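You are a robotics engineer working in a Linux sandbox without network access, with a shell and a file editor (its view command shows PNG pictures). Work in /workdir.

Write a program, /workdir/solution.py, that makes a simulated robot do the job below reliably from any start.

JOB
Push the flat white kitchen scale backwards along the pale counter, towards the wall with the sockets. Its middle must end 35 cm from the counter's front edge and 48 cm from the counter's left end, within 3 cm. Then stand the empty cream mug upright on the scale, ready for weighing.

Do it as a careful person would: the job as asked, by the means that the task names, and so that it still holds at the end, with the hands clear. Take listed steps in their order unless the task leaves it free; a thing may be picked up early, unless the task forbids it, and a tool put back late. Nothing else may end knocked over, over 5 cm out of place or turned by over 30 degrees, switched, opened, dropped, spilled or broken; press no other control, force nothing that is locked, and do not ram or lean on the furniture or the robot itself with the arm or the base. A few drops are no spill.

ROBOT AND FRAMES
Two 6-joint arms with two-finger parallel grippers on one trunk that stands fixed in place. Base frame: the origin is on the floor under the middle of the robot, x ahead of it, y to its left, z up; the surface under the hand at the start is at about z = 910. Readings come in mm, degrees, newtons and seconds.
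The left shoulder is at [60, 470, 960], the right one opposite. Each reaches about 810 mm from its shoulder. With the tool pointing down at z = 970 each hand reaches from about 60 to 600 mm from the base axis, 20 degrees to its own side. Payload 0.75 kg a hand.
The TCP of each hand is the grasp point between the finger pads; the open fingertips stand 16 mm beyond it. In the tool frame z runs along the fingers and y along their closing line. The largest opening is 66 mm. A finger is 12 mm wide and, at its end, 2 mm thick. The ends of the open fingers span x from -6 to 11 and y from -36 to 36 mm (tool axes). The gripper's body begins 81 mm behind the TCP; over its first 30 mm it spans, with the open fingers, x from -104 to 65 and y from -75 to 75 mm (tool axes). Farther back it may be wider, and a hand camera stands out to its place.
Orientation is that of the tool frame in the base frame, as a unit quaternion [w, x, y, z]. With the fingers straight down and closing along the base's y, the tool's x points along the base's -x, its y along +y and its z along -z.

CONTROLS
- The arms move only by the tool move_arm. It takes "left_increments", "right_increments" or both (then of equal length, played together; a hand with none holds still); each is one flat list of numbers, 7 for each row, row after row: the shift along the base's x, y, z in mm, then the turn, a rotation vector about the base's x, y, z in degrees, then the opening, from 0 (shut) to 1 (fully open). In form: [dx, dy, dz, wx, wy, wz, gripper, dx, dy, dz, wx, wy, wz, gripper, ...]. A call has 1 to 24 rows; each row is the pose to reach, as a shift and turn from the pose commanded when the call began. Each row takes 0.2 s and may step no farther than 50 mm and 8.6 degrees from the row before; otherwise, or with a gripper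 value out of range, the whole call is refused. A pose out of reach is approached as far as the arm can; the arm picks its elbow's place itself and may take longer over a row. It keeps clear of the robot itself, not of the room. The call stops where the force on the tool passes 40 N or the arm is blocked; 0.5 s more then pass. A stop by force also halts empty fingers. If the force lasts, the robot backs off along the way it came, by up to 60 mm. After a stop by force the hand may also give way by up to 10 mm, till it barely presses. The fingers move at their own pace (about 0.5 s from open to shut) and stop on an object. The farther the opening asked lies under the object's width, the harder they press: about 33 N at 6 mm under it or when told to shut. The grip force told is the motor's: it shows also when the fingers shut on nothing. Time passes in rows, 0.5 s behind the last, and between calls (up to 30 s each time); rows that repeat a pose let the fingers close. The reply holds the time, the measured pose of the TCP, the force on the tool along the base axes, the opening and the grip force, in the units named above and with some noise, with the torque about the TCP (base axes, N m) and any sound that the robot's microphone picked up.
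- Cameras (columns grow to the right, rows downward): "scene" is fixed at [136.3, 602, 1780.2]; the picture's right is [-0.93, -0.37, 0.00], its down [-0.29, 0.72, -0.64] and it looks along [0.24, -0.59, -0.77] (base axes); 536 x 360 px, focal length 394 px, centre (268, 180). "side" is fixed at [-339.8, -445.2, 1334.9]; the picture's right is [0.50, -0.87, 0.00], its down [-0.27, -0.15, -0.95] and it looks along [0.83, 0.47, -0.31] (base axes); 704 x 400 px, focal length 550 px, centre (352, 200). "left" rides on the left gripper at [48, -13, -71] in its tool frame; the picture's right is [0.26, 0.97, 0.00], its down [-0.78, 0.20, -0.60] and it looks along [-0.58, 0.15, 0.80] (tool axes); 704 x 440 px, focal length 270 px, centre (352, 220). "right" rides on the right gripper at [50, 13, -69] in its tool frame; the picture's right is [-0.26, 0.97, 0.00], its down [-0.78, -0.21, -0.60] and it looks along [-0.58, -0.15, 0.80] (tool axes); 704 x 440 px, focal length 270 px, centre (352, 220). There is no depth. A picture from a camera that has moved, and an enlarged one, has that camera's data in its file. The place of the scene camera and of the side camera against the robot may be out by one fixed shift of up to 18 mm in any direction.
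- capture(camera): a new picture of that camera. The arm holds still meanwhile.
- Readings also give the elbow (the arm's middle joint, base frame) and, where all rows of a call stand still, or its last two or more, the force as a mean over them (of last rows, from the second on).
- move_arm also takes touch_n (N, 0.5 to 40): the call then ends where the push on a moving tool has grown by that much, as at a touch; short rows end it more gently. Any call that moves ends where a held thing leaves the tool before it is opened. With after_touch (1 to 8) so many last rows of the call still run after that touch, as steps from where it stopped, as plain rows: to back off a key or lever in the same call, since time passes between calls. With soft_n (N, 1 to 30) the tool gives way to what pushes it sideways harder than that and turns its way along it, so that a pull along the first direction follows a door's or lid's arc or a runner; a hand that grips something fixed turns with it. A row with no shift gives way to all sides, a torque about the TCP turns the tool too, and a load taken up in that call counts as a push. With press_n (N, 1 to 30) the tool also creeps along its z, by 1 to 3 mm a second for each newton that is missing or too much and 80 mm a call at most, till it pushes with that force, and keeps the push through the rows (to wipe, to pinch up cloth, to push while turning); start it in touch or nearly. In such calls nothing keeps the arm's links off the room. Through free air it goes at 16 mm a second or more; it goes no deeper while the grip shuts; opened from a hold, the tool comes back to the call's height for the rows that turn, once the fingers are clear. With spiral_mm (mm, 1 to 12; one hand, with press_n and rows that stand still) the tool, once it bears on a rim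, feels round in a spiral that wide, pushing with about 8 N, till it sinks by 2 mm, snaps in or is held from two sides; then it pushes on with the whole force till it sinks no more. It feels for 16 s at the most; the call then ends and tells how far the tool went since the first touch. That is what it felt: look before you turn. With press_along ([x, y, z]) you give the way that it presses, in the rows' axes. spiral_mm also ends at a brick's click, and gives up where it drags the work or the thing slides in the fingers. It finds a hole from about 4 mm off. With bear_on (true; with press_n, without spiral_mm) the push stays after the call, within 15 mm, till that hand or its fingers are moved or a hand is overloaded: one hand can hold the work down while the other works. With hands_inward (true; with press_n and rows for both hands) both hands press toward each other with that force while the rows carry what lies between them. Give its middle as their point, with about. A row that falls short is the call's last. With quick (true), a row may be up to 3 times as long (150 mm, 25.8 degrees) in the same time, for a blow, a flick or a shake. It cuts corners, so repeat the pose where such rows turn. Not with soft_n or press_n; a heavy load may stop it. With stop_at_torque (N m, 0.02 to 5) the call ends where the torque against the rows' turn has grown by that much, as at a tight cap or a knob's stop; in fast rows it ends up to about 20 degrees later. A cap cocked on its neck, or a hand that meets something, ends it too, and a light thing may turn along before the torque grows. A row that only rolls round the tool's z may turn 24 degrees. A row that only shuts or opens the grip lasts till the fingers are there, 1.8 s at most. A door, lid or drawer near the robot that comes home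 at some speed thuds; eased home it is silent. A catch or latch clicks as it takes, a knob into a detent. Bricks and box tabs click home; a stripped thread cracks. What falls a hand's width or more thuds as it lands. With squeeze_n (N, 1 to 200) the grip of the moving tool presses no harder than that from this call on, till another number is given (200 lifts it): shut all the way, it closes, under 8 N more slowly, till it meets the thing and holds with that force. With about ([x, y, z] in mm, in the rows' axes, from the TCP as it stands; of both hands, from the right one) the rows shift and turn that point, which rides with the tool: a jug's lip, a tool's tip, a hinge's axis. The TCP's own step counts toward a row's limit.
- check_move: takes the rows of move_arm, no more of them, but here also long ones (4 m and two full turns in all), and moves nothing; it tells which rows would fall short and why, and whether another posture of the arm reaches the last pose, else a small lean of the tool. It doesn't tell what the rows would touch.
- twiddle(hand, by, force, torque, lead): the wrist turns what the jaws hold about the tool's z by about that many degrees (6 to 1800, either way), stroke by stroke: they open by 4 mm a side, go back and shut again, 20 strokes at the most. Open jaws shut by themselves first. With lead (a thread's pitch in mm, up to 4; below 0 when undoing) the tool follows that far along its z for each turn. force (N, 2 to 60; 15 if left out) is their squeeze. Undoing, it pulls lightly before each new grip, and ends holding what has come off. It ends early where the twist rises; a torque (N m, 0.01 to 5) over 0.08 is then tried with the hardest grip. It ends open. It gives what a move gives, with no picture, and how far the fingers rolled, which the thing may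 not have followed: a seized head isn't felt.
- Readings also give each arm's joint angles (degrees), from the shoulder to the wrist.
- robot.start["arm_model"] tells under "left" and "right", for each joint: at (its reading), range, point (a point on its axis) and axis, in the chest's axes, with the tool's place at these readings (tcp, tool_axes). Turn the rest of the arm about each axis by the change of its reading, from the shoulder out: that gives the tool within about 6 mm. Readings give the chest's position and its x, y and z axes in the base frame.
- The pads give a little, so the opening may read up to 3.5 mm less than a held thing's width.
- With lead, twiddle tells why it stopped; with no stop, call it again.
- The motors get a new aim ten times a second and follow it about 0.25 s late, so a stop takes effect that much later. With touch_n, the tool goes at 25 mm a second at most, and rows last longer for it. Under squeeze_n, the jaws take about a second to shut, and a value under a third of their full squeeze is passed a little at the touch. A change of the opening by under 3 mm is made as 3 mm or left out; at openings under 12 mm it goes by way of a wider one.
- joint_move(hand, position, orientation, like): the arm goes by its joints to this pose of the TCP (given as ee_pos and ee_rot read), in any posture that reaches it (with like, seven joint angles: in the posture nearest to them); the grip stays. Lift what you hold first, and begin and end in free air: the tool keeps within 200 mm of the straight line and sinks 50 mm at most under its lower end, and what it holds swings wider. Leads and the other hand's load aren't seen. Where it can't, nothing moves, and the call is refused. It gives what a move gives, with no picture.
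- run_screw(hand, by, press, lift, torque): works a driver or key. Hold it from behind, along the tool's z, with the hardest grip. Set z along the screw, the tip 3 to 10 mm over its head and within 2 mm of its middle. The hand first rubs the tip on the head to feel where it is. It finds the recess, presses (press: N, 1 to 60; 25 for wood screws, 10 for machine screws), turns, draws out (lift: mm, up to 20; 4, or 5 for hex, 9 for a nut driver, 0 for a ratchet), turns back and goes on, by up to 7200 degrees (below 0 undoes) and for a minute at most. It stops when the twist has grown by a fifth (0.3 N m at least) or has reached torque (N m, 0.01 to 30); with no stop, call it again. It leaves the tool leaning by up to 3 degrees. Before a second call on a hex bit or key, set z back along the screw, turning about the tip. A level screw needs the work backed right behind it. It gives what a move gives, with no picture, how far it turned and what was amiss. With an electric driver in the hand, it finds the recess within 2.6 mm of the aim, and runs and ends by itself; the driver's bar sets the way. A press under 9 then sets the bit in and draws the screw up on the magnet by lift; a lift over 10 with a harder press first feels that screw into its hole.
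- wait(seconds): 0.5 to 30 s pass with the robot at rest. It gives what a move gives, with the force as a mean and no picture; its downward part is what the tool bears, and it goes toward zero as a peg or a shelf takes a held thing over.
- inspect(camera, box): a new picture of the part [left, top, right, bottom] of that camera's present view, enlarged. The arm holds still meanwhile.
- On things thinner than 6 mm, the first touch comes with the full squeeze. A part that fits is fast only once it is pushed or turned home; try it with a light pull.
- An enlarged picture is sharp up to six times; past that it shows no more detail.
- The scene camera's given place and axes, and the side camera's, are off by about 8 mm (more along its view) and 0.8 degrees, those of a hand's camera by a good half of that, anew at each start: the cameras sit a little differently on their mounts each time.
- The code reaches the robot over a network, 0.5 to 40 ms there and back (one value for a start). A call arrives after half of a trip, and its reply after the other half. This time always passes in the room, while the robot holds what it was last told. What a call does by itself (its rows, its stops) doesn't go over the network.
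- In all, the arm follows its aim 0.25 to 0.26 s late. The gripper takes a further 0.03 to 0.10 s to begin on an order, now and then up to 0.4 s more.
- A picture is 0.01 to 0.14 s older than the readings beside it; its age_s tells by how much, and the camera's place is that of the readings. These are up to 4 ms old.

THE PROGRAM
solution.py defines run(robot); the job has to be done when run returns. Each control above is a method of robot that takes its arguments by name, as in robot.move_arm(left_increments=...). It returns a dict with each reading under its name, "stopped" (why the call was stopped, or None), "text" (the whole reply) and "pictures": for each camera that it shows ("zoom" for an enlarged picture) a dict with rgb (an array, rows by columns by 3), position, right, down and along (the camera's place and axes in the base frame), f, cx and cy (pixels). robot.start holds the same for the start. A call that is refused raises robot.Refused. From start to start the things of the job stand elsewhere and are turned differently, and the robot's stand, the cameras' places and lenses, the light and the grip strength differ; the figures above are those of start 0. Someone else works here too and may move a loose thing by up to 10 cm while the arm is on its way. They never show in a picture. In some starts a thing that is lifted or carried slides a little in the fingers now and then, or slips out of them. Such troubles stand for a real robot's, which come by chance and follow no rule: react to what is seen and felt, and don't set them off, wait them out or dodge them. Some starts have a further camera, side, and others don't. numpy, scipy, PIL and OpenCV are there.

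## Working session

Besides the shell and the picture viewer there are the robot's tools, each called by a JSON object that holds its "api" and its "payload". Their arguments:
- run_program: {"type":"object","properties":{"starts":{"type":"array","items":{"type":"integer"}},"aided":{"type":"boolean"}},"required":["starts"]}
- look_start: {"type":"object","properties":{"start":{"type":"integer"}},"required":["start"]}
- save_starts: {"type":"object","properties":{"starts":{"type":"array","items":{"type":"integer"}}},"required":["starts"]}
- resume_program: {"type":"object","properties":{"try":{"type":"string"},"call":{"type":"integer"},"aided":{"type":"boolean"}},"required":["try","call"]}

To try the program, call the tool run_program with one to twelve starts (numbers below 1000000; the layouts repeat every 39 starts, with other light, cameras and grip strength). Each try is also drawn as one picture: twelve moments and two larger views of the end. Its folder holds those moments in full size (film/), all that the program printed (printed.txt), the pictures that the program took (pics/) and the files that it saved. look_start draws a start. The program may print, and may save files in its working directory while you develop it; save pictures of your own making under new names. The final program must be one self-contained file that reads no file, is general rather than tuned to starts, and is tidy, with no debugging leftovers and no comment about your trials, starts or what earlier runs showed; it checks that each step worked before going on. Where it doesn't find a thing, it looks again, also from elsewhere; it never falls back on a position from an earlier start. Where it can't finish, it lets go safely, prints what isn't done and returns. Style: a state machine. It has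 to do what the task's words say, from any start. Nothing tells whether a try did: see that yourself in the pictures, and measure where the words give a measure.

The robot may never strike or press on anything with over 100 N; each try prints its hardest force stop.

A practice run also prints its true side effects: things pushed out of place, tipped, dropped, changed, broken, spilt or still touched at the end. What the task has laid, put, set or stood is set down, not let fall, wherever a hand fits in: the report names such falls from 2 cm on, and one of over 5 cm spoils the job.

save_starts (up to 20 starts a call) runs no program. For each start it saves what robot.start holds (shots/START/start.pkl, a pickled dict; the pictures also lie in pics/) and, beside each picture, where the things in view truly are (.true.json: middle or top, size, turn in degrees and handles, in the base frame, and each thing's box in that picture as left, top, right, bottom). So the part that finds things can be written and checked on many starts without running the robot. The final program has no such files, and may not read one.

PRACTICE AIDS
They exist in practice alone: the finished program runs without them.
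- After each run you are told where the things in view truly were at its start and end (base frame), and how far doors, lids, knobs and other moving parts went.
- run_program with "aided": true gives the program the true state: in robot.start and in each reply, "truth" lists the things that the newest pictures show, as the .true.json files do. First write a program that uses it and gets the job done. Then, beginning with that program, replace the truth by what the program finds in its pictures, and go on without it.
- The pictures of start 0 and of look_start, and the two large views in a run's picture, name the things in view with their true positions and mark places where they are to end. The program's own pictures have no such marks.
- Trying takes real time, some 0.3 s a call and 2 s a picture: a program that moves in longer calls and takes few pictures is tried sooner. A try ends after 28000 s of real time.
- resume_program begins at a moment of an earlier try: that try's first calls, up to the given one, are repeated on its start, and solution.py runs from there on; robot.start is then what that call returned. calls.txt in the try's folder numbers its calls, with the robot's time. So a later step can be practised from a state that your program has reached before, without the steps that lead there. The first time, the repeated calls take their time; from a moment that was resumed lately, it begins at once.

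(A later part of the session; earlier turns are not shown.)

```bash
cd /workdir && cat dev/p8*.py
```

```text
# ---------------------------------------------------------------- moving and looking

class Setback(Exception):
    """A step went otherwise than planned; the job looks afresh and goes on from what it sees."""


class Hands:
    """Moves the arms and takes pictures."""

    def __init__(self, robot):
        self.robot = robot
        self.arms = self.left, self.right = Arm("left", robot.start), Arm("right", robot.start)

    def read(self, reply):
        for arm in self.arms:
            arm.read(reply)
        return reply

    def capture(self, camera):
        return self.robot.capture(camera=camera)["pictures"][camera]

    def look(self, arm):
        return arm.view(self.capture(arm.name))

    def play(self, arm, path):
        """Moves along a path of joints; False if the robot stopped on the way."""
        held, aims, stopped = arm.holds(), arm.aims([*path, path[-1]]), None
        while aims and not stopped:
            rows, aims = arm.rows(aims[:24]), aims[24:]
            stopped = self.read(self.robot.move_arm(**{arm.name + "_increments": rows}))["stopped"]
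        if stopped:
            arm.halt()
        if held and not arm.holds():
            raise Setback("the mug slipped out")
        return not stopped

    def move(self, arm, way):
        """Moves through the air on the path that way() gives. As friction alone can stop it, it tries again."""
        patience = 6
        while patience > 0:
            before = arm.position
            if self.play(arm, way()):
                return arm.learn_sag()
            patience -= 1 if norm(arm.position - before) > 5 else 2
        raise Setback(f"the {arm.name} hand was stopped on its way")

    def glide(self, arm, position, axes, step=25.0):
        self.move(arm, lambda: arm.line(position, axes, step))

    def settle(self, arm, position, axes, step=15.0):
        for _ in range(3):
            self.glide(arm, position, axes, step)
            if norm(arm.position - position) < 3:
                break
        if norm(arm.position - position) > 10:
            raise Setback(f"the {arm.name} hand doesn't get to its place")

    def feel_down(self, arm, position, axes):
        """Lowers the hand till something holds it back, as it should near this pose, and eases off there.

        The soft joints keep the touch light; the nearer the shoulder, the stiffer they are and the shorter the steps."""
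        step = np.interp(norm(position[:2] - arm.shoulder[:2]), [300, 550], [4.5, 8.0])
        for k, depth in enumerate(np.arange(-12, 32, step)):
            before, aim = arm.position[2], position - depth * UP
            arrived = self.play(arm, arm.line(aim, axes, 4.0 if k else 8.0))
            behind = arm.position[2] - aim[2]
            stalled = depth > 0 and before - arm.position[2] < 0.3 * step and behind > 0.9 * step
            if behind > (3 if k else 6) and arm.force[2] > 19 or stalled and (arrived or step < 6):
                arm.heading_for = arm.joints
                self.play(arm, [arm.joints])
                return
            if arrived and not k:
                arm.learn_sag()
        raise Setback(f"the {arm.name} hand felt nothing under it")

    def travel(self, arm, room, position, axes):
        """Goes to a pose: straight where that is short and clear, else by way of the free air."""
        positions, turns = map(np.array, zip(*between((arm.position, arm.axes), (position, axes), 25.0)))
        hull = placed(arm.hull(), positions, turns)
        if (len(positions) > 7 or room.clearance(hull).min() < 15 or hull[..., 2].min() < SCALE_Z + 25
                or arm.solve(positions, turns)[1].min() < 5):
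            if not in_free_air(placed(arm.hull(), arm.position, arm.axes)):
                self.glide(arm, way_out(arm, room, arm.position, arm.axes), arm.axes)
            entry = way_out(arm, room, position, axes)
            arm.sag *= min(1, rad(1.5) / (np.abs(arm.sag).max() + 1e-9))
            self.move(arm, lambda: arm.swing(entry, axes))
            if norm(entry - position) < 1:
                return
        self.glide(arm, position, axes)

    def park(self, arm, room):
        position = np.array([270.0, 480.0 * arm.side, FREE_AIR_Z + 85])
        if norm(arm.position - position) > 40:
            self.travel(arm, room, position, tool_axes(0.0, rad(10)))

    def look_from(self, arm, room, pose, tried):
        """Takes a picture from a pose, with the other arm out of the way, and notes its eye as tried."""
        if pose is None:
            raise Setback("there is no place to look from")
        self.park(self.right if arm is self.left else self.left, room)
        self.travel(arm, room, *pose)
        view = self.look(arm)
        tried.append(view.position)
        return view

    def grip(self, arm, opening):
        arm.opening = opening
        self.read(self.robot.move_arm(**{arm.name + "_increments": arm.rows([arm.aim] * 4)}))


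# ---------------------------------------------------------------- the job

class Job:
    """The state machine. Each state is a method that gives the next state, or None at the end."""
    MOST_STEPS, MOST_SETBACKS, MOST_PUSHES = 160, 12, 12

    def __init__(self, robot):
        self.hands = Hands(robot)
        self.scale = self.goal = self.mug = self.plan = self.pinch = None
        self.mug_seen = False
        self.other_mugs, self.litter, self.corners, self.glares, self.failed_eyes = [], [], [], [], []
        self.pushes = self.setbacks = 0
        self.undone = ["the scale isn't at its place", "the mug isn't on the scale"]

    def run(self):
        state = self.search
        for _ in range(self.MOST_STEPS):
            try:
                state = state()
            except (Setback, self.hands.robot.Refused) as trouble:
                print(f"{state.__name__}: {trouble}")
                self.setbacks += 1
                state = self.recover if self.setbacks <= self.MOST_SETBACKS else None
            if state is None:
                break
        for step in (self.let_go, self.park):
            try:
                step()
            except (Setback, self.hands.robot.Refused) as trouble:
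                print(f"{step.__name__}: {trouble}")
        print("Not done: " + "; ".join(self.undone) if self.undone else "Done.")

    # ------------------------------------------------------------ what is known

    def room(self, *mugs):
        glare = np.median(self.glares, 0) if self.glares else None
        return Room(self.goal, (*self.other_mugs, *filter(None, mugs)), glare, self.litter)

    def sight_scale(self, view, around):
        """Fits the scale in a picture from high up, and notes where the lamp's glare falls."""
        glare = find_glare(view)
        if glare is not None:
            self.glares.append(glare)
        fit = find_scale(view, around, (260, 280))
        if fit is None:
            self.hands.left.distrust()
        return fit

    def corner_guess(self, attempt):
        """Where the counter's corner was seen, or else one of the places beyond the things on it where it may be."""
        if self.corners and attempt % 4 != 3:
            return self.corners[-1]
        nearest = max([self.scale.xy[1] + 480, *(mug.xy[1] + 130 for mug in self.room(self.mug).mugs)])
        return np.array([COUNTER_FRONT, nearest + (0, 100, 200, 50, -100)[attempt % 5]])

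    def note_mugs(self, view):
        middle = np.array([COUNTER_FRONT + 230, view.position[1]])
        for kind, mug in find_mugs(view, self.scale, middle, (230, 480))[::-1]:
            for old in self.room(self.mug).mugs:
                if mug.yaw is None and norm(old.xy - mug.xy) < 25:
                    mug.yaw = old.yaw
            if kind == "cream":
                self.mug, self.mug_seen = mug, True
                self.other_mugs = [old for old in self.other_mugs if norm(old.xy - mug.xy) > MUG_RADIUS]
            elif not self.mug or norm(self.mug.xy - mug.xy) > MUG_RADIUS:
                self.other_mugs = [old for old in self.other_mugs if norm(old.xy - mug.xy) > 120] + [mug]

    # ------------------------------------------------------------ states that look

    def search(self):
        """Finds the scale: where it was last, where the fixed cameras suggest, or anywhere along the counter."""
        hands, arm, tried = self.hands, self.hands.left, []
        middle = np.array([COUNTER_FRONT + 190, 0.0])
        guesses = [guess for camera in ("scene", "side") if camera in hands.robot.start["pictures"]
                   for guess in scale_candidates(View.of(hands.capture(camera)), middle, (230, 450)) if guess[0] > 0.8]
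        places = [self.scale, *(place for _, place in sorted(guesses, key=lambda guess: -guess[0])[:1])]
        for spot in [place.xy for place in places if place] + [middle + [0, y] for y in (-150, 50, -270, 200, -50)]:
            needed, wanted = (at_height(spot + radius * RING[::6], SCALE_Z) for radius in (115, 210))
            room = self.room(self.mug)
            fit = self.sight_scale(hands.look_from(arm, room, overhead_pose(arm, room, needed, wanted, tried), tried), spot)
            if fit:
                view, self.scale, _ = fit
                arm.trust(view)
                self.note_mugs(view)
                return self.survey
        raise Setback("the scale isn't to be seen")

    def survey(self):
        """Measures the scale's place from the counter's corner; two pictures must agree on that corner."""
        arm, misses, self.mug_seen = self.hands.left, 0, False
        for attempt in range(8):
            room = self.room(self.mug)
            pose = survey_pose(arm, room, self.scale, self.corner_guess(attempt), self.failed_eyes)
            read = self.hands.look_from(arm, room, pose, self.failed_eyes)
            fit = self.sight_scale(read, self.scale.xy)
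            if fit is None:
                misses += 1
                if misses == 3:
                    return self.search
                continue
            view, self.scale, marks = fit
            self.note_mugs(view)
            measured = measure_counter(read, view, self.scale, marks, self.room(self.mug).mugs)
            if measured:
                view, self.scale, corner, doubt = measured
                agreed = any(norm(corner - earlier) < 25 for earlier in self.corners)
                self.corners.append(corner)
                if agreed and doubt < 5 + attempt and ("logo" in marks or attempt > 2):
                    arm.trust(view)
                    self.note_mugs(view)
                    self.litter = find_litter(view, self.scale, self.room(self.mug).mugs)
                    self.goal, self.failed_eyes = corner + GOAL_FROM_CORNER, []
                    return self.find_mug
        raise Setback("the counter's corner isn't to be made out")

    def find_mug(self):
        """Looks down at the cream mug till its place, its handle and its neighbours are known."""
        arm, tried = self.hands.left, []
        spots = [self.mug.xy] if self.mug else []
        spots += [np.array([COUNTER_FRONT + 130, self.goal[1] + y]) for y in (250, 80, 380, -100)] + [self.scale.xy]
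        for looks in range(9):
            if self.mug_seen and (on_scale(self.mug, self.scale) or self.mug.yaw is not None and (self.other_mugs or looks > 1)):
                return self.choose
            if self.mug_seen and looks > 3:
                self.mug.yaw = bearing(self.mug.xy - tried[-1][:2])
                return self.choose
            if not (self.mug_seen or spots):
                break
            spot = self.mug.xy if self.mug_seen else spots.pop(0)
            needed, wanted = (at_height(spot + radius * RING[::6], COUNTER_Z + MUG_HEIGHT) for radius in (75, 170))
            room = self.room(self.mug)
            self.note_mugs(self.hands.look_from(arm, room, overhead_pose(arm, room, needed, wanted, tried), tried))
        raise Setback("the cream mug isn't to be seen standing")

    def choose(self):
        """Judges what is still to do, and plans the next push or carry."""
        arms, miss = self.hands.arms, norm(self.goal - self.scale.xy)
        loaded = on_scale(self.mug, self.scale)
        self.undone = ([f"the scale is {miss:.0f} mm from its place"] * int(miss > GOAL_TOLERANCE)
                       + ["the mug isn't on the scale"] * (not loaded))
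        if miss > (GOAL_TOLERANCE if loaded else min(11 + 1.5 * self.pushes, GOAL_TOLERANCE - 6)) and self.pushes < self.MOST_PUSHES:
            self.plan = plan_placing(arms, self.room(), self.scale, self.mug)
            if isinstance(self.plan, Push):
                return self.push
            if self.plan and miss > GOAL_TOLERANCE - 8:
                return self.pick_up
        if loaded:
            return None
        self.plan = plan_loading(arms, self.room(), self.scale, self.mug)
        return self.plan and self.pick_up

    # ------------------------------------------------------------ states that push the scale

    def push(self):
        """Checks the scale from close by, which also shows how the hand stands, and brings the hand before it."""
        hands, push, arm, tried = self.hands, self.plan, self.plan.arm, []
        room, planned = self.room(self.mug), self.scale
        arm.distrust()
        for attempt in range(4):
            pose = close_pose(arm, room, *push.pose(planned, RUN_UP[1, 0]), scale_marks(planned), (70, 260), tried)
            fit = find_scale(hands.look_from(arm, room, pose, tried), planned.xy, (230, 230))
            if fit and ("logo" in fit[2] or attempt):
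                break
        else:
            raise Setback("the scale doesn't show from close by")
        view, self.scale, _ = fit
        twist = wrap(planned.yaw - self.scale.yaw)
        seen = Place(Place(view.pivot[:2], twist).outward(self.scale.xy - view.pivot[:2]), planned.yaw)
        if norm(seen.xy - planned.xy) > 2 * FRAME_SLACK or abs(twist) > rad(9):
            raise Setback("the scale isn't where it was")
        arm.trust(view.corrected(0.0, twist * UP))
        self.scale, push.start = seen, planned.xy
        hands.travel(arm, room, *push.pose(seen, *RUN_UP[0]))
        self.check_scale(arm)
        return self.feel_height

    def check_scale(self, arm):
        """Makes sure that the scale lies where the hand is making for, and refines its place.

        The farther off its button is, the more of what shows comes from the camera's tilt."""
        drift = scale_drift(self.hands.look(arm), self.scale, 20)
        if drift is None:
            raise Setback("the scale isn't before the fingers")
        weight = np.interp(norm(self.plan.hold.xy - BUTTON), [60, 140], [0.9, 0.25])
        self.scale = Place(self.scale.xy + weight * drift, self.scale.yaw)

    def feel_height(self):
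        """The scale is too flat for the height that pictures give, so the fingertips find it by a light touch."""
        hands, push, arm = self.hands, self.plan, self.plan.arm
        position, axes = push.touch_pose(self.scale)
        hands.glide(arm, position + 24 * UP, axes)
        self.check_scale(arm)
        hands.feel_down(arm, position, axes)
        if arm.position[2] > position[2] + 14:
            hands.glide(arm, arm.position + 30 * UP, axes)
            raise Setback("the fingers came down on something")
        arm.correct(at_height(arm.position[:2], position[2]), arm.axes)
        hands.glide(arm, position + 32 * UP, axes)
        return self.shove

    def shove(self):
        """Slides the scale in short strokes, for as long as a look after each shows that it goes along."""
        hands, push, arm = self.hands, self.plan, self.plan.arm
        for station in RUN_UP[:-1]:
            hands.glide(arm, *push.pose(self.scale, *station), 12.0)
            self.check_scale(arm)
        start, way, stops = self.scale, direction(self.scale.yaw + push.hold.way), 0
        hands.glide(arm, *push.pose(start, *RUN_UP[-1]), 8.0)
        self.pushes += 1
        length = max(push.length - max((start.xy - push.start) @ way - FRAME_SLACK, 0), 0)
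        strokes = list(np.linspace(0, length, 2 + int(length / 30)))
        while strokes and stops < 6:
            before, (position, axes) = arm.position, push.pose(start, strokes[0], 1.5 * min(stops, 2))
            arrived = hands.play(arm, arm.line(position, axes, 8.0))
            behind = position - arm.position
            self.scale = Place(start.xy + max(strokes[0] - behind[:2] @ way, 0) * way, start.yaw)
            drift = scale_drift(hands.look(arm), self.scale, 16)
            if drift is None or norm(drift - (drift @ way) * way) > 10:
                break
            if not arrived:
                stops += 1 if norm(arm.position - before) > 4 else 3
            elif norm(behind) < 15:
                arm.learn_sag()
            if arrived or behind[:2] @ way < 8:
                del strokes[0]
        for station in RUN_OUT:
            hands.glide(arm, *push.pose(self.scale, *station), 12.0)
        return self.survey

    # ------------------------------------------------------------ states that move the mug

    def sight_mug(self, view):
        """Refines the mug's place and the hand's pose from a close picture; False if the mug doesn't show."""
        for score, xy in rim_candidates(view, self.mug.xy, (130, 130), self.mug.rim)[:4]:
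            seen = replace(self.mug, xy=xy)
            kind, near = mug_kind(view, seen), norm(xy - self.mug.xy) < 2 * FRAME_SLACK
            fit = score > 0.4 and (kind == "cream" or near and kind is None) and fit_mug(view, seen)
            if fit:
                view, self.mug = fit
                if not near:
                    self.mug.yaw = None
                    raise Setback("the mug isn't where it was")
                self.plan.pinch.arm.trust(view)
                return True
        return False

    def pick_up(self):
        """Checks the mug from close by and pinches its wall."""
        hands, carry, pinch, arm, tried = self.hands, self.plan, self.plan.pinch, self.plan.pinch.arm, []
        room, rim = self.room(self.mug), at_height(self.mug.xy + MUG_RADIUS * RING[::6], self.mug.rim)
        arm.distrust()
        for _ in range(3):
            pose = close_pose(arm, room, *pinch.pose(self.mug.xy, self.mug.rim, carry.heading), rim, (70, 200), tried)
            if self.sight_mug(hands.look_from(arm, room, pose, tried)):
                break
        else:
            raise Setback("the mug doesn't show from close by")
        hands.glide(arm, *pinch.clear_of(*pinch.pose(self.mug.xy, self.mug.rim, carry.heading)), 15.0)
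        self.sight_mug(hands.look(arm))
        self.pinch = pinch
        hands.settle(arm, *pinch.pose(self.mug.xy, self.mug.rim, carry.heading), 10.0)
        hands.grip(arm, 0.0)
        if not arm.holds():
            raise Setback("the fingers missed the mug's wall")
        return self.carry

    def carry(self):
        """Lifts the mug a little and takes it over its target in stages, higher once it has slid in the fingers."""
        hands, pinch, arm = self.hands, self.pinch, self.pinch.arm
        xy, rims, headings = self.plan.way(self.mug, self.scale)
        hands.settle(arm, *pinch.pose(xy[0], rims[0], headings[0]), 8.0)
        for part in np.array_split(np.arange(1, len(xy)), 1 + len(xy) // 4):
            lift = np.clip(1.3 * mug_droop(hands.look(arm), pinch.held()), 0, 14)
            path = arm.solve(*pinch.pose(xy[part], rims[part] + lift, headings[part]))[0]
            self.mug = replace(self.mug, xy=xy[part].mean(0))
            hands.move(arm, lambda: path[np.argmin(norm(path - arm.joints)):])
        return self.set_down

    def set_down(self):
        """Lowers the mug till it stands, and lets it go."""
        carry = self.plan
        self.hands.feel_down(self.pinch.arm, *self.pinch.pose(carry.target.xy, carry.target.rim, carry.heading + carry.turn))
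        self.mug = replace(carry.target, yaw=self.mug.yaw + carry.turn)
        self.release()
        return self.survey

    def release(self):
        pinch, arm, self.pinch = self.pinch, self.pinch.arm, None
        self.hands.grip(arm, FULL_OPENING)
        self.hands.glide(arm, *pinch.clear_of(arm.position, arm.axes), 10.0)

    # ------------------------------------------------------------ states after a setback and at the end

    def recover(self):
        self.let_go()
        return self.survey if self.scale else self.search

    def let_go(self):
        """Sets down what the hand may hold, just where it is."""
        if self.pinch:
            arm = self.pinch.arm
            with suppress(Setback):
                if arm.holds():
                    self.hands.feel_down(arm, arm.position - 12 * UP, arm.axes)
            self.release()

    def park(self):
        for arm in self.hands.arms:
            self.hands.park(arm, self.room(self.mug))


def run(robot):
    Job(robot).run()
```

```bash
cd /workdir && cat dev/p2*.py dev/p3*.py dev/p4*.py
```

```text
# ---------------------------------------------------------------- pictures

@dataclass
class View:
    """A picture with its camera. tone is the logarithm of the colours, which evens out the light;
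    free is one where the picture may be used; pivot is the TCP, about which the camera's errors turn it."""
    tone: np.ndarray
    position: np.ndarray
    pivot: np.ndarray
    axes: np.ndarray
    focal: float
    centre: np.ndarray
    free: np.ndarray

    @classmethod
    def of(cls, picture):
        tone = np.log(np.asarray(picture["rgb"], np.float32) + 10.0)
        axes = np.array([picture["right"], picture["down"], picture["along"]], float).T
        position = np.array(picture["position"], float)
        return cls(tone, position, position, rotation(rotation_vector(axes)), picture["f"],
                   np.array([picture["cx"], picture["cy"]]) - 0.5, np.ones(tone.shape[:2], np.float32))

    def corrected(self, shift, twist):
        turned, pivot = rotation(twist), self.pivot + shift
        return replace(self, position=pivot + turned @ (self.position - self.pivot), pivot=pivot, axes=turned @ self.axes)

    def project(self, points):
        local = (points - self.position) @ self.axes
        return self.centre + self.focal * local[..., :2] / np.maximum(local[..., 2:], 1e-3)

    def sees(self, points):
        return pick(self.free, self.project(points)) > 0.99

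    def tones(self, points):
        return pick(self.tone, self.project(points))[self.sees(points)]

    def outline(self, points):
        return cv2.convexHull(np.clip(self.project(points.reshape(-1, 3)), -2e4, 2e4).astype(np.int32))

    def without(self, points):
        """The view with what lies within these points left out."""
        return replace(self, free=cv2.fillConvexPoly(self.free.copy(), self.outline(points), 0))

    def pixel_size(self, point):
        return float((point - self.position) @ self.axes[:, 2]) / self.focal


def pick(image, pixels):
    """The image's values at these pixels, zero outside it."""
    flat = np.clip(pixels, -1e4, 1e4).reshape(-1, 2).astype(np.float32)
    rows = np.pad(flat, ((0, -len(flat) % 1024), (0, 0))).reshape(-1, 1024, 2)
    values = cv2.remap(image, rows, None, cv2.INTER_LINEAR)
    return values.reshape((-1,) + image.shape[2:])[:len(flat)].reshape(pixels.shape[:-1] + image.shape[2:])


def blur(image, sigma):
    return cv2.GaussianBlur(image, (0, 0), sigma)


def grey(tone):
    return tone.mean(-1)


def green(tone):
    return tone[..., 1] - (tone[..., 0] + tone[..., 2]) / 2


def yellow(tone):
    return (tone[..., 0] + tone[..., 1]) / 2 - tone[..., 2]


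def peak_offset(before, peak, after):
    """Where a parabola through three samples peaks, from the middle one."""
    return np.clip(0.5 * (after - before) / np.maximum(2 * peak - before - after, 1e-9), -0.5, 0.5)


def across(view, points, tangents):
    """Pixels of points on a contour and the contour's normals in the picture."""
    pixels = view.project(points)
    along = unit(view.project(points + 0.5 * tangents) - pixels)
    return pixels, np.stack([along[..., 1], -along[..., 0]], -1)


def steps(image, pixels, normals, width=1.0):
    return pick(image, pixels + width * normals) - pick(image, pixels - width * normals)


def nearest_edges(response, pixels, normals, reach):
    """Where the response peaks along each normal, within reach pixels, and how strongly."""
    offsets = span(reach + 0.5, 0.5)
    values = response(pixels[:, None] + offsets[:, None] * normals[:, None], normals[:, None])
    best = 1 + np.argmax((values * np.exp(-0.5 * (offsets / reach) ** 2))[:, 1:-1], 1)
    before, peak, after = (values[np.arange(len(best)), best + k] for k in (-1, 0, 1))
    return pixels + (offsets[best] + 0.5 * peak_offset(before, peak, after))[:, None] * normals, peak


def find_glare(view):
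    """The lamp's mirror image, far under the counter, from the dazzling spot that it makes on it; or None."""
    cells = at_height(grid(COUNTER_FRONT + np.arange(0, 400, 4.0), view.position[1] + span(300, 4)), COUNTER_Z)
    brightness = blur(pick(view.tone.min(-1), view.project(cells)) * view.sees(cells), 2.0)
    spot = cells[np.unravel_index(np.argmax(brightness), brightness.shape)]
    if brightness.max() < max(np.log(235), np.median(brightness[view.sees(cells)]) + 0.2):
        return None
    return spot + (spot - view.position) * LAMP_HEIGHT / (view.position[2] - COUNTER_Z)


def finger_contour():
    """Points and tangents on the fingers' outlines near their tips, the finger to their right."""
    points, tangents = [], []
    for side in (1, -1):
        root, back, front, toe = FINGER * [1, side, 1]
        for a, b, reach in ((back, root, 0.5), (front, back, 0.8), (front, toe, 0.4)):
            sense = -side if b is toe else side
            for share in np.linspace(0.2 if b is back else 0.04, reach, 9):
                points.append(a + share * (b - a))
                tangents.append(sense * unit(b - a))
    return np.array(points), np.array(tangents)


def mount_shift(view):
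    """How far a hand's camera (a view in tool axes) is off its mount, from the open fingers; or None."""
    image = grey(blur(view.tone, 1.0))
    points, tangents = finger_contour()
    shifts = grid(span(14, 1.25), span(12, 1.25), span(16, 2)).reshape(-1, 3)
    pixels, normals = across(view, points - shifts[:, None], tangents)
    score = np.minimum(steps(image, pixels, normals, 3.5), 0.6).mean(1)
    shift = shifts[np.argmax(score)]
    for reach in (4, 2):
        pixels, normals = across(view, points - shift, tangents)
        edges, strength = nearest_edges(lambda p, n: steps(image, p, n), pixels, normals, reach)
        weight = np.clip(strength / 0.3, 0, 1)
        fit = least_squares(lambda s: weight * ((view.project(points - s) - edges) * normals).sum(1),
                            shift, loss="cauchy")
        shift = fit.x
    agree = ((strength > 0.2) & (np.abs(fit.fun) < 1.5)).reshape(6, -1).mean(1)
    return shift if agree.min() > 0.5 and agree.mean() > 0.8 else None



# ---------------------------------------------------------------- finding the scale

def scale_outline(count=48, margin=0.0):
    ring = direction((np.arange(count) + 0.5) * 2 * np.pi / count)
    return np.sign(ring) * (SCALE_HALF - SCALE_CORNER_RADIUS) + (SCALE_CORNER_RADIUS + margin) * ring


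def scale_print(local, softness, digits_half=15.0):
    """How dark and how green the scale's top is at these points of it."""
    def box(middle, half):
        return np.prod(1 / (1 + np.exp(np.clip((np.abs(local - middle) - half) / softness, -30, 30))), -1)

    def disc(middle, radius):
        return 1 / (1 + np.exp(np.clip((norm(local - middle) - radius) / softness, -30, 30)))

    display, digits = box(DISPLAY, DISPLAY_HALF), box(DISPLAY, [7.0, digits_half])
    dark = (0.35 * display + 0.4 * digits + 1.2 * disc(BUTTON, BUTTON_RADIUS) - 0.5 * disc(BUTTON, 3.5)
            + 0.35 * box(LOGO, LOGO_HALF))
    return dark.astype(np.float32), display.astype(np.float32)


def correlate(image, template):
    return cv2.matchTemplate(np.ascontiguousarray(image, np.float32), template, cv2.TM_CCOEFF_NORMED)


def scale_candidates(view, around, reach):
    """Likely places of the scale with their scores, by its green display with the dark button beside it."""
    step, middle = 2.5, DISPLAY + [0.0, -17.0]
    smooth = blur(view.tone, 0.7)
    cells = around + grid(span(reach[0], step), span(reach[1], step))
    pixels = view.project(at_height(cells, SCALE_Z))
    free = (pick(view.free, pixels) > 0.99).astype(np.float32)
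    greenness = green(pick(smooth, pixels)) * free
    greenness = free * (blur(greenness, 3) / (blur(free, 3) + 1e-3) - blur(greenness, 16) / (blur(free, 16) + 1e-3))
    peaks = np.argwhere((greenness == cv2.dilate(greenness, np.ones((15, 15)))) & (greenness > 0.005))
    dark, display = scale_print(middle + grid(span(17.5, step), span(55, step)), 1.0)
    window = middle + grid(span(17.5 + 10, step), span(55 + 25, step)) - DISPLAY
    yaws = rad(np.arange(-180, 180, 6))
    found = []
    for peak in sorted(map(tuple, peaks), key=lambda p: -greenness[p])[:25]:
        points = cells[peak] + np.einsum("kij,abj->kabi", turn(2, yaws)[:, :2, :2], window)
        tones = pick(smooth, view.project(at_height(points, SCALE_Z)))
        scores = np.array([correlate(-grey(t), dark) + correlate(green(t), display) for t in tones]) / 2
        k, i, j = np.unravel_index(np.argmax(scores), scores.shape)
        offset = (np.array([i, j]) - (np.array(scores.shape[1:]) - 1) / 2) * step
        found.append((scores[k, i, j], Place(Place(cells[peak], yaws[k]).outward(offset - DISPLAY), yaws[k])))
    return sorted(found, key=lambda f: -f[0])


# Marks on the scale's top: middle, height, half size of the patch round it, blur for matching.
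SCALE_MARKS = {"left end": (DISPLAY + [0, 28], SCALE_Z, (17, 9), 1.0),
               "right end": (DISPLAY - [0, 26], SCALE_Z, (17, 7.5), 1.0),
               "button": (BUTTON, SCALE_Z + 1.8, (13, 13), 1.0),
               "logo": (LOGO, SCALE_Z, (9, 30), 2.0)}


def mark_point(scale, name):
    return at_height(scale.outward(SCALE_MARKS[name][0]), SCALE_MARKS[name][1])


def match_mark(view, scale, name, reach, least=0.6):
    """The point at which one of the scale's marks shows, within reach mm of its expected place; or None."""
    middle, height, half, smoothing = SCALE_MARKS[name]
    step, size = 0.5, view.pixel_size(mark_point(scale, name))
    window = middle + grid(span(half[0] + reach, step), span(half[1] + reach, step))
    pixels = view.project(at_height(scale.outward(window), height))
    patch, image = middle + grid(span(half[0], step), span(half[1], step)), blur(-grey(pick(view.tone, pixels)), smoothing)
    scores = max((correlate(image, scale_print(patch, max(0.35, 0.55 * size), digits)[0]) for digits in (15.0, 25.0)), key=np.max)
    covered = (pick(view.free, pixels) < 0.99).astype(np.float32)
    scores[cv2.matchTemplate(covered, np.ones(patch.shape[:2], np.float32), cv2.TM_CCORR) > 0.5] = -1
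    i, j = np.unravel_index(np.argmax(scores), scores.shape)
    if not (0 < i < len(scores) - 1 and 0 < j < len(scores[0]) - 1 and scores[i, j] > least):
        return None
    cell = np.array([i + peak_offset(*scores[i - 1:i + 2, j]), j + peak_offset(*scores[i, j - 1:j + 2])])
    return at_height(scale.outward(middle + (cell - (np.array(scores.shape) - 1) / 2) * step), height)


def scale_drift(view, scale, reach):
    """How far the scale's button, or else its green display, lies from where it should.

    None if it isn't within reach of there; zero if the picture covers neither place."""
    button = match_mark(view, scale, "button", reach, 0.7)
    if button is not None:
        return (button - mark_point(scale, "button"))[:2]
    patch, offsets = grid(span(DISPLAY_HALF[0] + 5, 1), span(DISPLAY_HALF[1] + 5, 1)), grid(span(reach, 1), span(reach, 1))
    window = DISPLAY + grid(span(DISPLAY_HALF[0] + 5 + reach, 1), span(DISPLAY_HALF[1] + 5 + reach, 1))
    pixels = view.project(at_height(scale.outward(window), SCALE_Z))
    free = (pick(view.free, pixels) > 0.99).astype(np.float32)
    tint = green(pick(blur(view.tone, 1.0), pixels)) * free
    inside = (np.abs(patch) <= DISPLAY_HALF).all(-1).astype(np.float32)
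    (within, covered), (around, rim) = ([cv2.matchTemplate(image, part, cv2.TM_CCORR) for image in (tint, free)]
                                        for part in (inside, 1 - inside))
    if covered[reach, reach] < 0.55 * inside.sum():
        return None if view.sees(mark_point(scale, "button") + at_height(22 * RING, 0.0)).all() else np.zeros(2)
    score = within / np.maximum(covered, 0.5 * inside.sum()) - around / np.maximum(rim, 1)
    offset = offsets[np.unravel_index(np.argmax(score), score.shape)]
    return scale.outward(offset) - scale.xy if score.max() > 0.015 and np.abs(offset).max() < reach else None


def mark_errors(view, scale, marks):
    noise = 0.2 + 0.1 / abs(view.pixel_size(at_height(scale.xy, SCALE_Z)))
    return np.concatenate([view.project(mark_point(scale, name)) - pixel for name, pixel in marks.items()]) / noise


def fit_scale(view, scale, nod):
    """Refines the scale's place and the camera's height and tilt together, from a first guess of how the camera nods.

    Gives the corrected view, the place and the pixels of the marks that were found; or None."""
    def unpack(p):
        return view.corrected(p[3] * UP, [p[4], p[5], 0.0]), Place(p[:2], p[2])

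    twist = nod * unit(np.cross(UP, mark_point(scale, "button") - view.position))
    rays = (at_height(scale.outward([DISPLAY, BUTTON]), SCALE_Z) - view.position) @ rotation(twist).T
    eye = view.corrected(0.0, twist).position
    display, button = eye[:2] + rays[:, :2] * (SCALE_Z - eye[2]) / np.minimum(rays[:, 2:], -1.0)
    yaw = bearing(button - display) - bearing(BUTTON - DISPLAY)
    p = np.array([*Place(display, yaw).outward(-DISPLAY), wrap(yaw), 0.0, *twist[:2]])
    found = None
    for reaches in ((9, 9, 9, 0), (3, 3, 3, 45), (2, 2, 2, 3)):
        points = {name: match_mark(*unpack(p), name, reach) for name, reach in zip(SCALE_MARKS, reaches) if reach}
        marks = {name: unpack(p)[0].project(point) for name, point in points.items() if point is not None}
        if len(marks) < 2:
            break
        fit = least_squares(lambda p: np.concatenate([mark_errors(*unpack(p), marks), p[3:] / CAMERA_SLACK]),
                            p, x_scale=[1, 1, 0.01, 1, 0.01, 0.01])
        p = fit.x
        if len(marks) > 2 and fit.cost < 15:
            found = (*unpack(p), marks)
    return found


def find_scale(view, around, reach):
    """The best fit of the scale in a hand's picture, or None."""
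    places = [place for score, place in scale_candidates(view, around, reach)[:3] if score > 0.4]
    fits = []
    for place, nod in product(places, rad([0, 4, -4, 8, -8])):
        fits += filter(None, [fit_scale(view, place, nod)])
        if fits and len(fits[-1][2]) == len(SCALE_MARKS):
            break
    return max(fits, key=lambda fit: len(fit[2]) + 0.5 * ("logo" in fit[2]), default=None)


# ---------------------------------------------------------------- finding the counter's corner

def edge_contrast(smooth, pixels, normals):
    """The change of colour across a contour; soft shading counts for little."""
    return steps(smooth, pixels, normals, 1.6) - 0.15 * steps(smooth, pixels, normals, 6.0)


def edge_map(view, smooth, frame, xs, ys, axis):
    """For points of the counter's plane: how surely an edge along one of the frame's axes passes there,
    with plain counter inside it, and whether the point is in sight."""
    pixels, normals = across(view, at_height(frame.outward(grid(xs, ys)), COUNTER_Z), turn(2, frame.yaw)[:, axis])
    seen = (pick(view.free, pixels + 6 * normals) > 0.99) & (pick(view.free, pixels - 14 * normals) > 0.99)
    change, inside = (norm(cv2.blur(step * seen[..., None], (1, 5) if axis == 0 else (5, 1))) for step in
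                      (edge_contrast(smooth, pixels, normals), steps(smooth, pixels - 9 * normals, normals, 4.5)))
    return np.clip((change - 0.025) / 0.05, 0, 1) * np.clip((0.2 - inside) / 0.1, 0, 1) * seen, seen


def share(sure, seen, axis, least):
    return sure.sum(axis) / np.maximum(seen.sum(axis), least)


def find_front(view, smooth, scale):
    """A point and the heading of the counter's front edge: the first long edge in front of the scale."""
    xs, ys, yaws = np.arange(-500.0, -20.0, 2.0), np.arange(-150.0, 400.0, 5.0), rad(span(10, 0.5))
    lines = np.array([share(*edge_map(view, smooth, Place(scale.xy, yaw), xs, ys, 1), 1, 40) for yaw in yaws])
    strong = np.flatnonzero(lines.max(0) > max(0.6, 0.75 * lines.max()))
    if not len(strong):
        return None
    near = slice(max(strong[-1] - 9, 0), strong[-1] + 1)
    k, i = np.unravel_index(np.argmax(blur(lines, 1.0)[:, near]), lines[:, near].shape)
    return Place(Place(scale.xy, yaws[k]).outward([xs[near][i], 0.0]), yaws[k])


def find_corner(view, smooth, front, mugs):
    """Where the front edge ends, to the left of the mugs, and another edge runs back from it; or None."""
    ys = np.arange(150.0, 900.0, 2.0)
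    sure, seen = edge_map(view, smooth, front, span(8, 2), ys, 1)
    runs, known = sure.max(0) * seen.all(0), seen.all(0)
    before = np.array([share(runs[max(j - 45, 0):j], known[max(j - 45, 0):j], 0, 20) for j in range(len(ys))])
    after = np.array([share(runs[j + 5:j + 85], known[j + 5:j + 85], 0, 25) for j in range(len(ys))])
    ends = share(*edge_map(view, smooth, front, np.arange(15.0, 200.0, 5.0), ys, 0), 0, 16)
    score = blur((ends + 0.5 * before - 0.5 * after)[None], 1.0)[0]
    score[ys < max((front.inward(mug.xy)[1] + 15 for mug in mugs), default=0)] = 0
    return Place(front.outward([0.0, ys[np.argmax(score)]]), front.yaw) if score.max() > 0.85 else None


def measure_counter(read, view, scale, marks, mugs):
    """Fits the scale, the counter's two edges and the camera together; the robot faces the counter squarely.

    read is the view as it was taken, view the one corrected by the scale's marks.
    Gives the view, the scale, the corner and how many mm the scale's distance from it may be off; or None."""
    tilt = np.array([view.pivot[2] - read.pivot[2], *rotation_vector(view.axes @ read.axes.T)[:2]])
    view = view.without(at_height(scale.outward(scale_outline(margin=8)), [[COUNTER_Z], [SCALE_Z]]))
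    for mug in mugs:
        view = view.without(mug_body(mug))
    smooth = blur(view.tone, 0.8)
    front = find_front(view, smooth, scale)
    corner = front and find_corner(view, smooth, front, mugs)
    if corner is None:
        return None
    local = np.concatenate([grid([0.0], -np.arange(15.0, 700.0, 8.0))[0], grid(np.arange(20.0, 260.0, 5.0), [0.0])[:, 0]])
    on_front = local[:, 0] == 0
    tangents = np.where(on_front[:, None], [0.0, 1.0, 0.0], [1.0, 0.0, 0.0])

    def unpack(p):
        return view.corrected(p[5] * UP, [p[6], p[7], 0.0]).corrected(0.0, p[8] * UP), Place(p[:2], p[2]), p[3:5]

    def errors(p):
        seen, place, xy = unpack(p)
        misses = weight * ((seen.project(at_height(xy + local, COUNTER_Z)) - edges) * normals).sum(1)
        return np.concatenate([0.5 * np.arctan(misses), mark_errors(seen, place, marks), (p[5:8] + tilt) / CAMERA_SLACK])

    squared = Place(view.pivot[:2], corner.yaw)
    p = np.array([*squared.xy + squared.inward(scale.xy), scale.yaw - corner.yaw,
                  *squared.xy + squared.inward(corner.xy), 0.0, 0.0, 0.0, -corner.yaw])
    for reach in (4, 2):
        pixels, normals = across(unpack(p)[0], at_height(p[3:5] + local, COUNTER_Z), tangents)
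        edges, strength = nearest_edges(lambda q, n: norm(edge_contrast(smooth, q, n)), pixels, normals, reach)
        free = pick(view.free, pixels + 5 * normals) * pick(view.free, pixels - 5 * normals) > 0.99
        weight = np.clip((strength - 0.03) / 0.06, 0, 1) * free
        fit = least_squares(errors, p, x_scale=[1, 1, 0.01, 1, 1, 1, 0.01, 0.01, 0.01])
        p = fit.x
    good = (weight > 0.3) & (np.abs(fit.fun[:len(local)]) < 0.4)
    if any(good[part].sum() < max(least, 0.5 * free[part].sum()) for part, least in ((on_front, 20), (~on_front, 10))):
        return None
    spread = np.linalg.inv(fit.jac.T @ fit.jac)
    seen, place, xy = unpack(p)
    return replace(seen, free=read.free), place, xy, np.sqrt(np.trace(spread[:2, :2] + spread[3:5, 3:5] - 2 * spread[:2, 3:5]))
```

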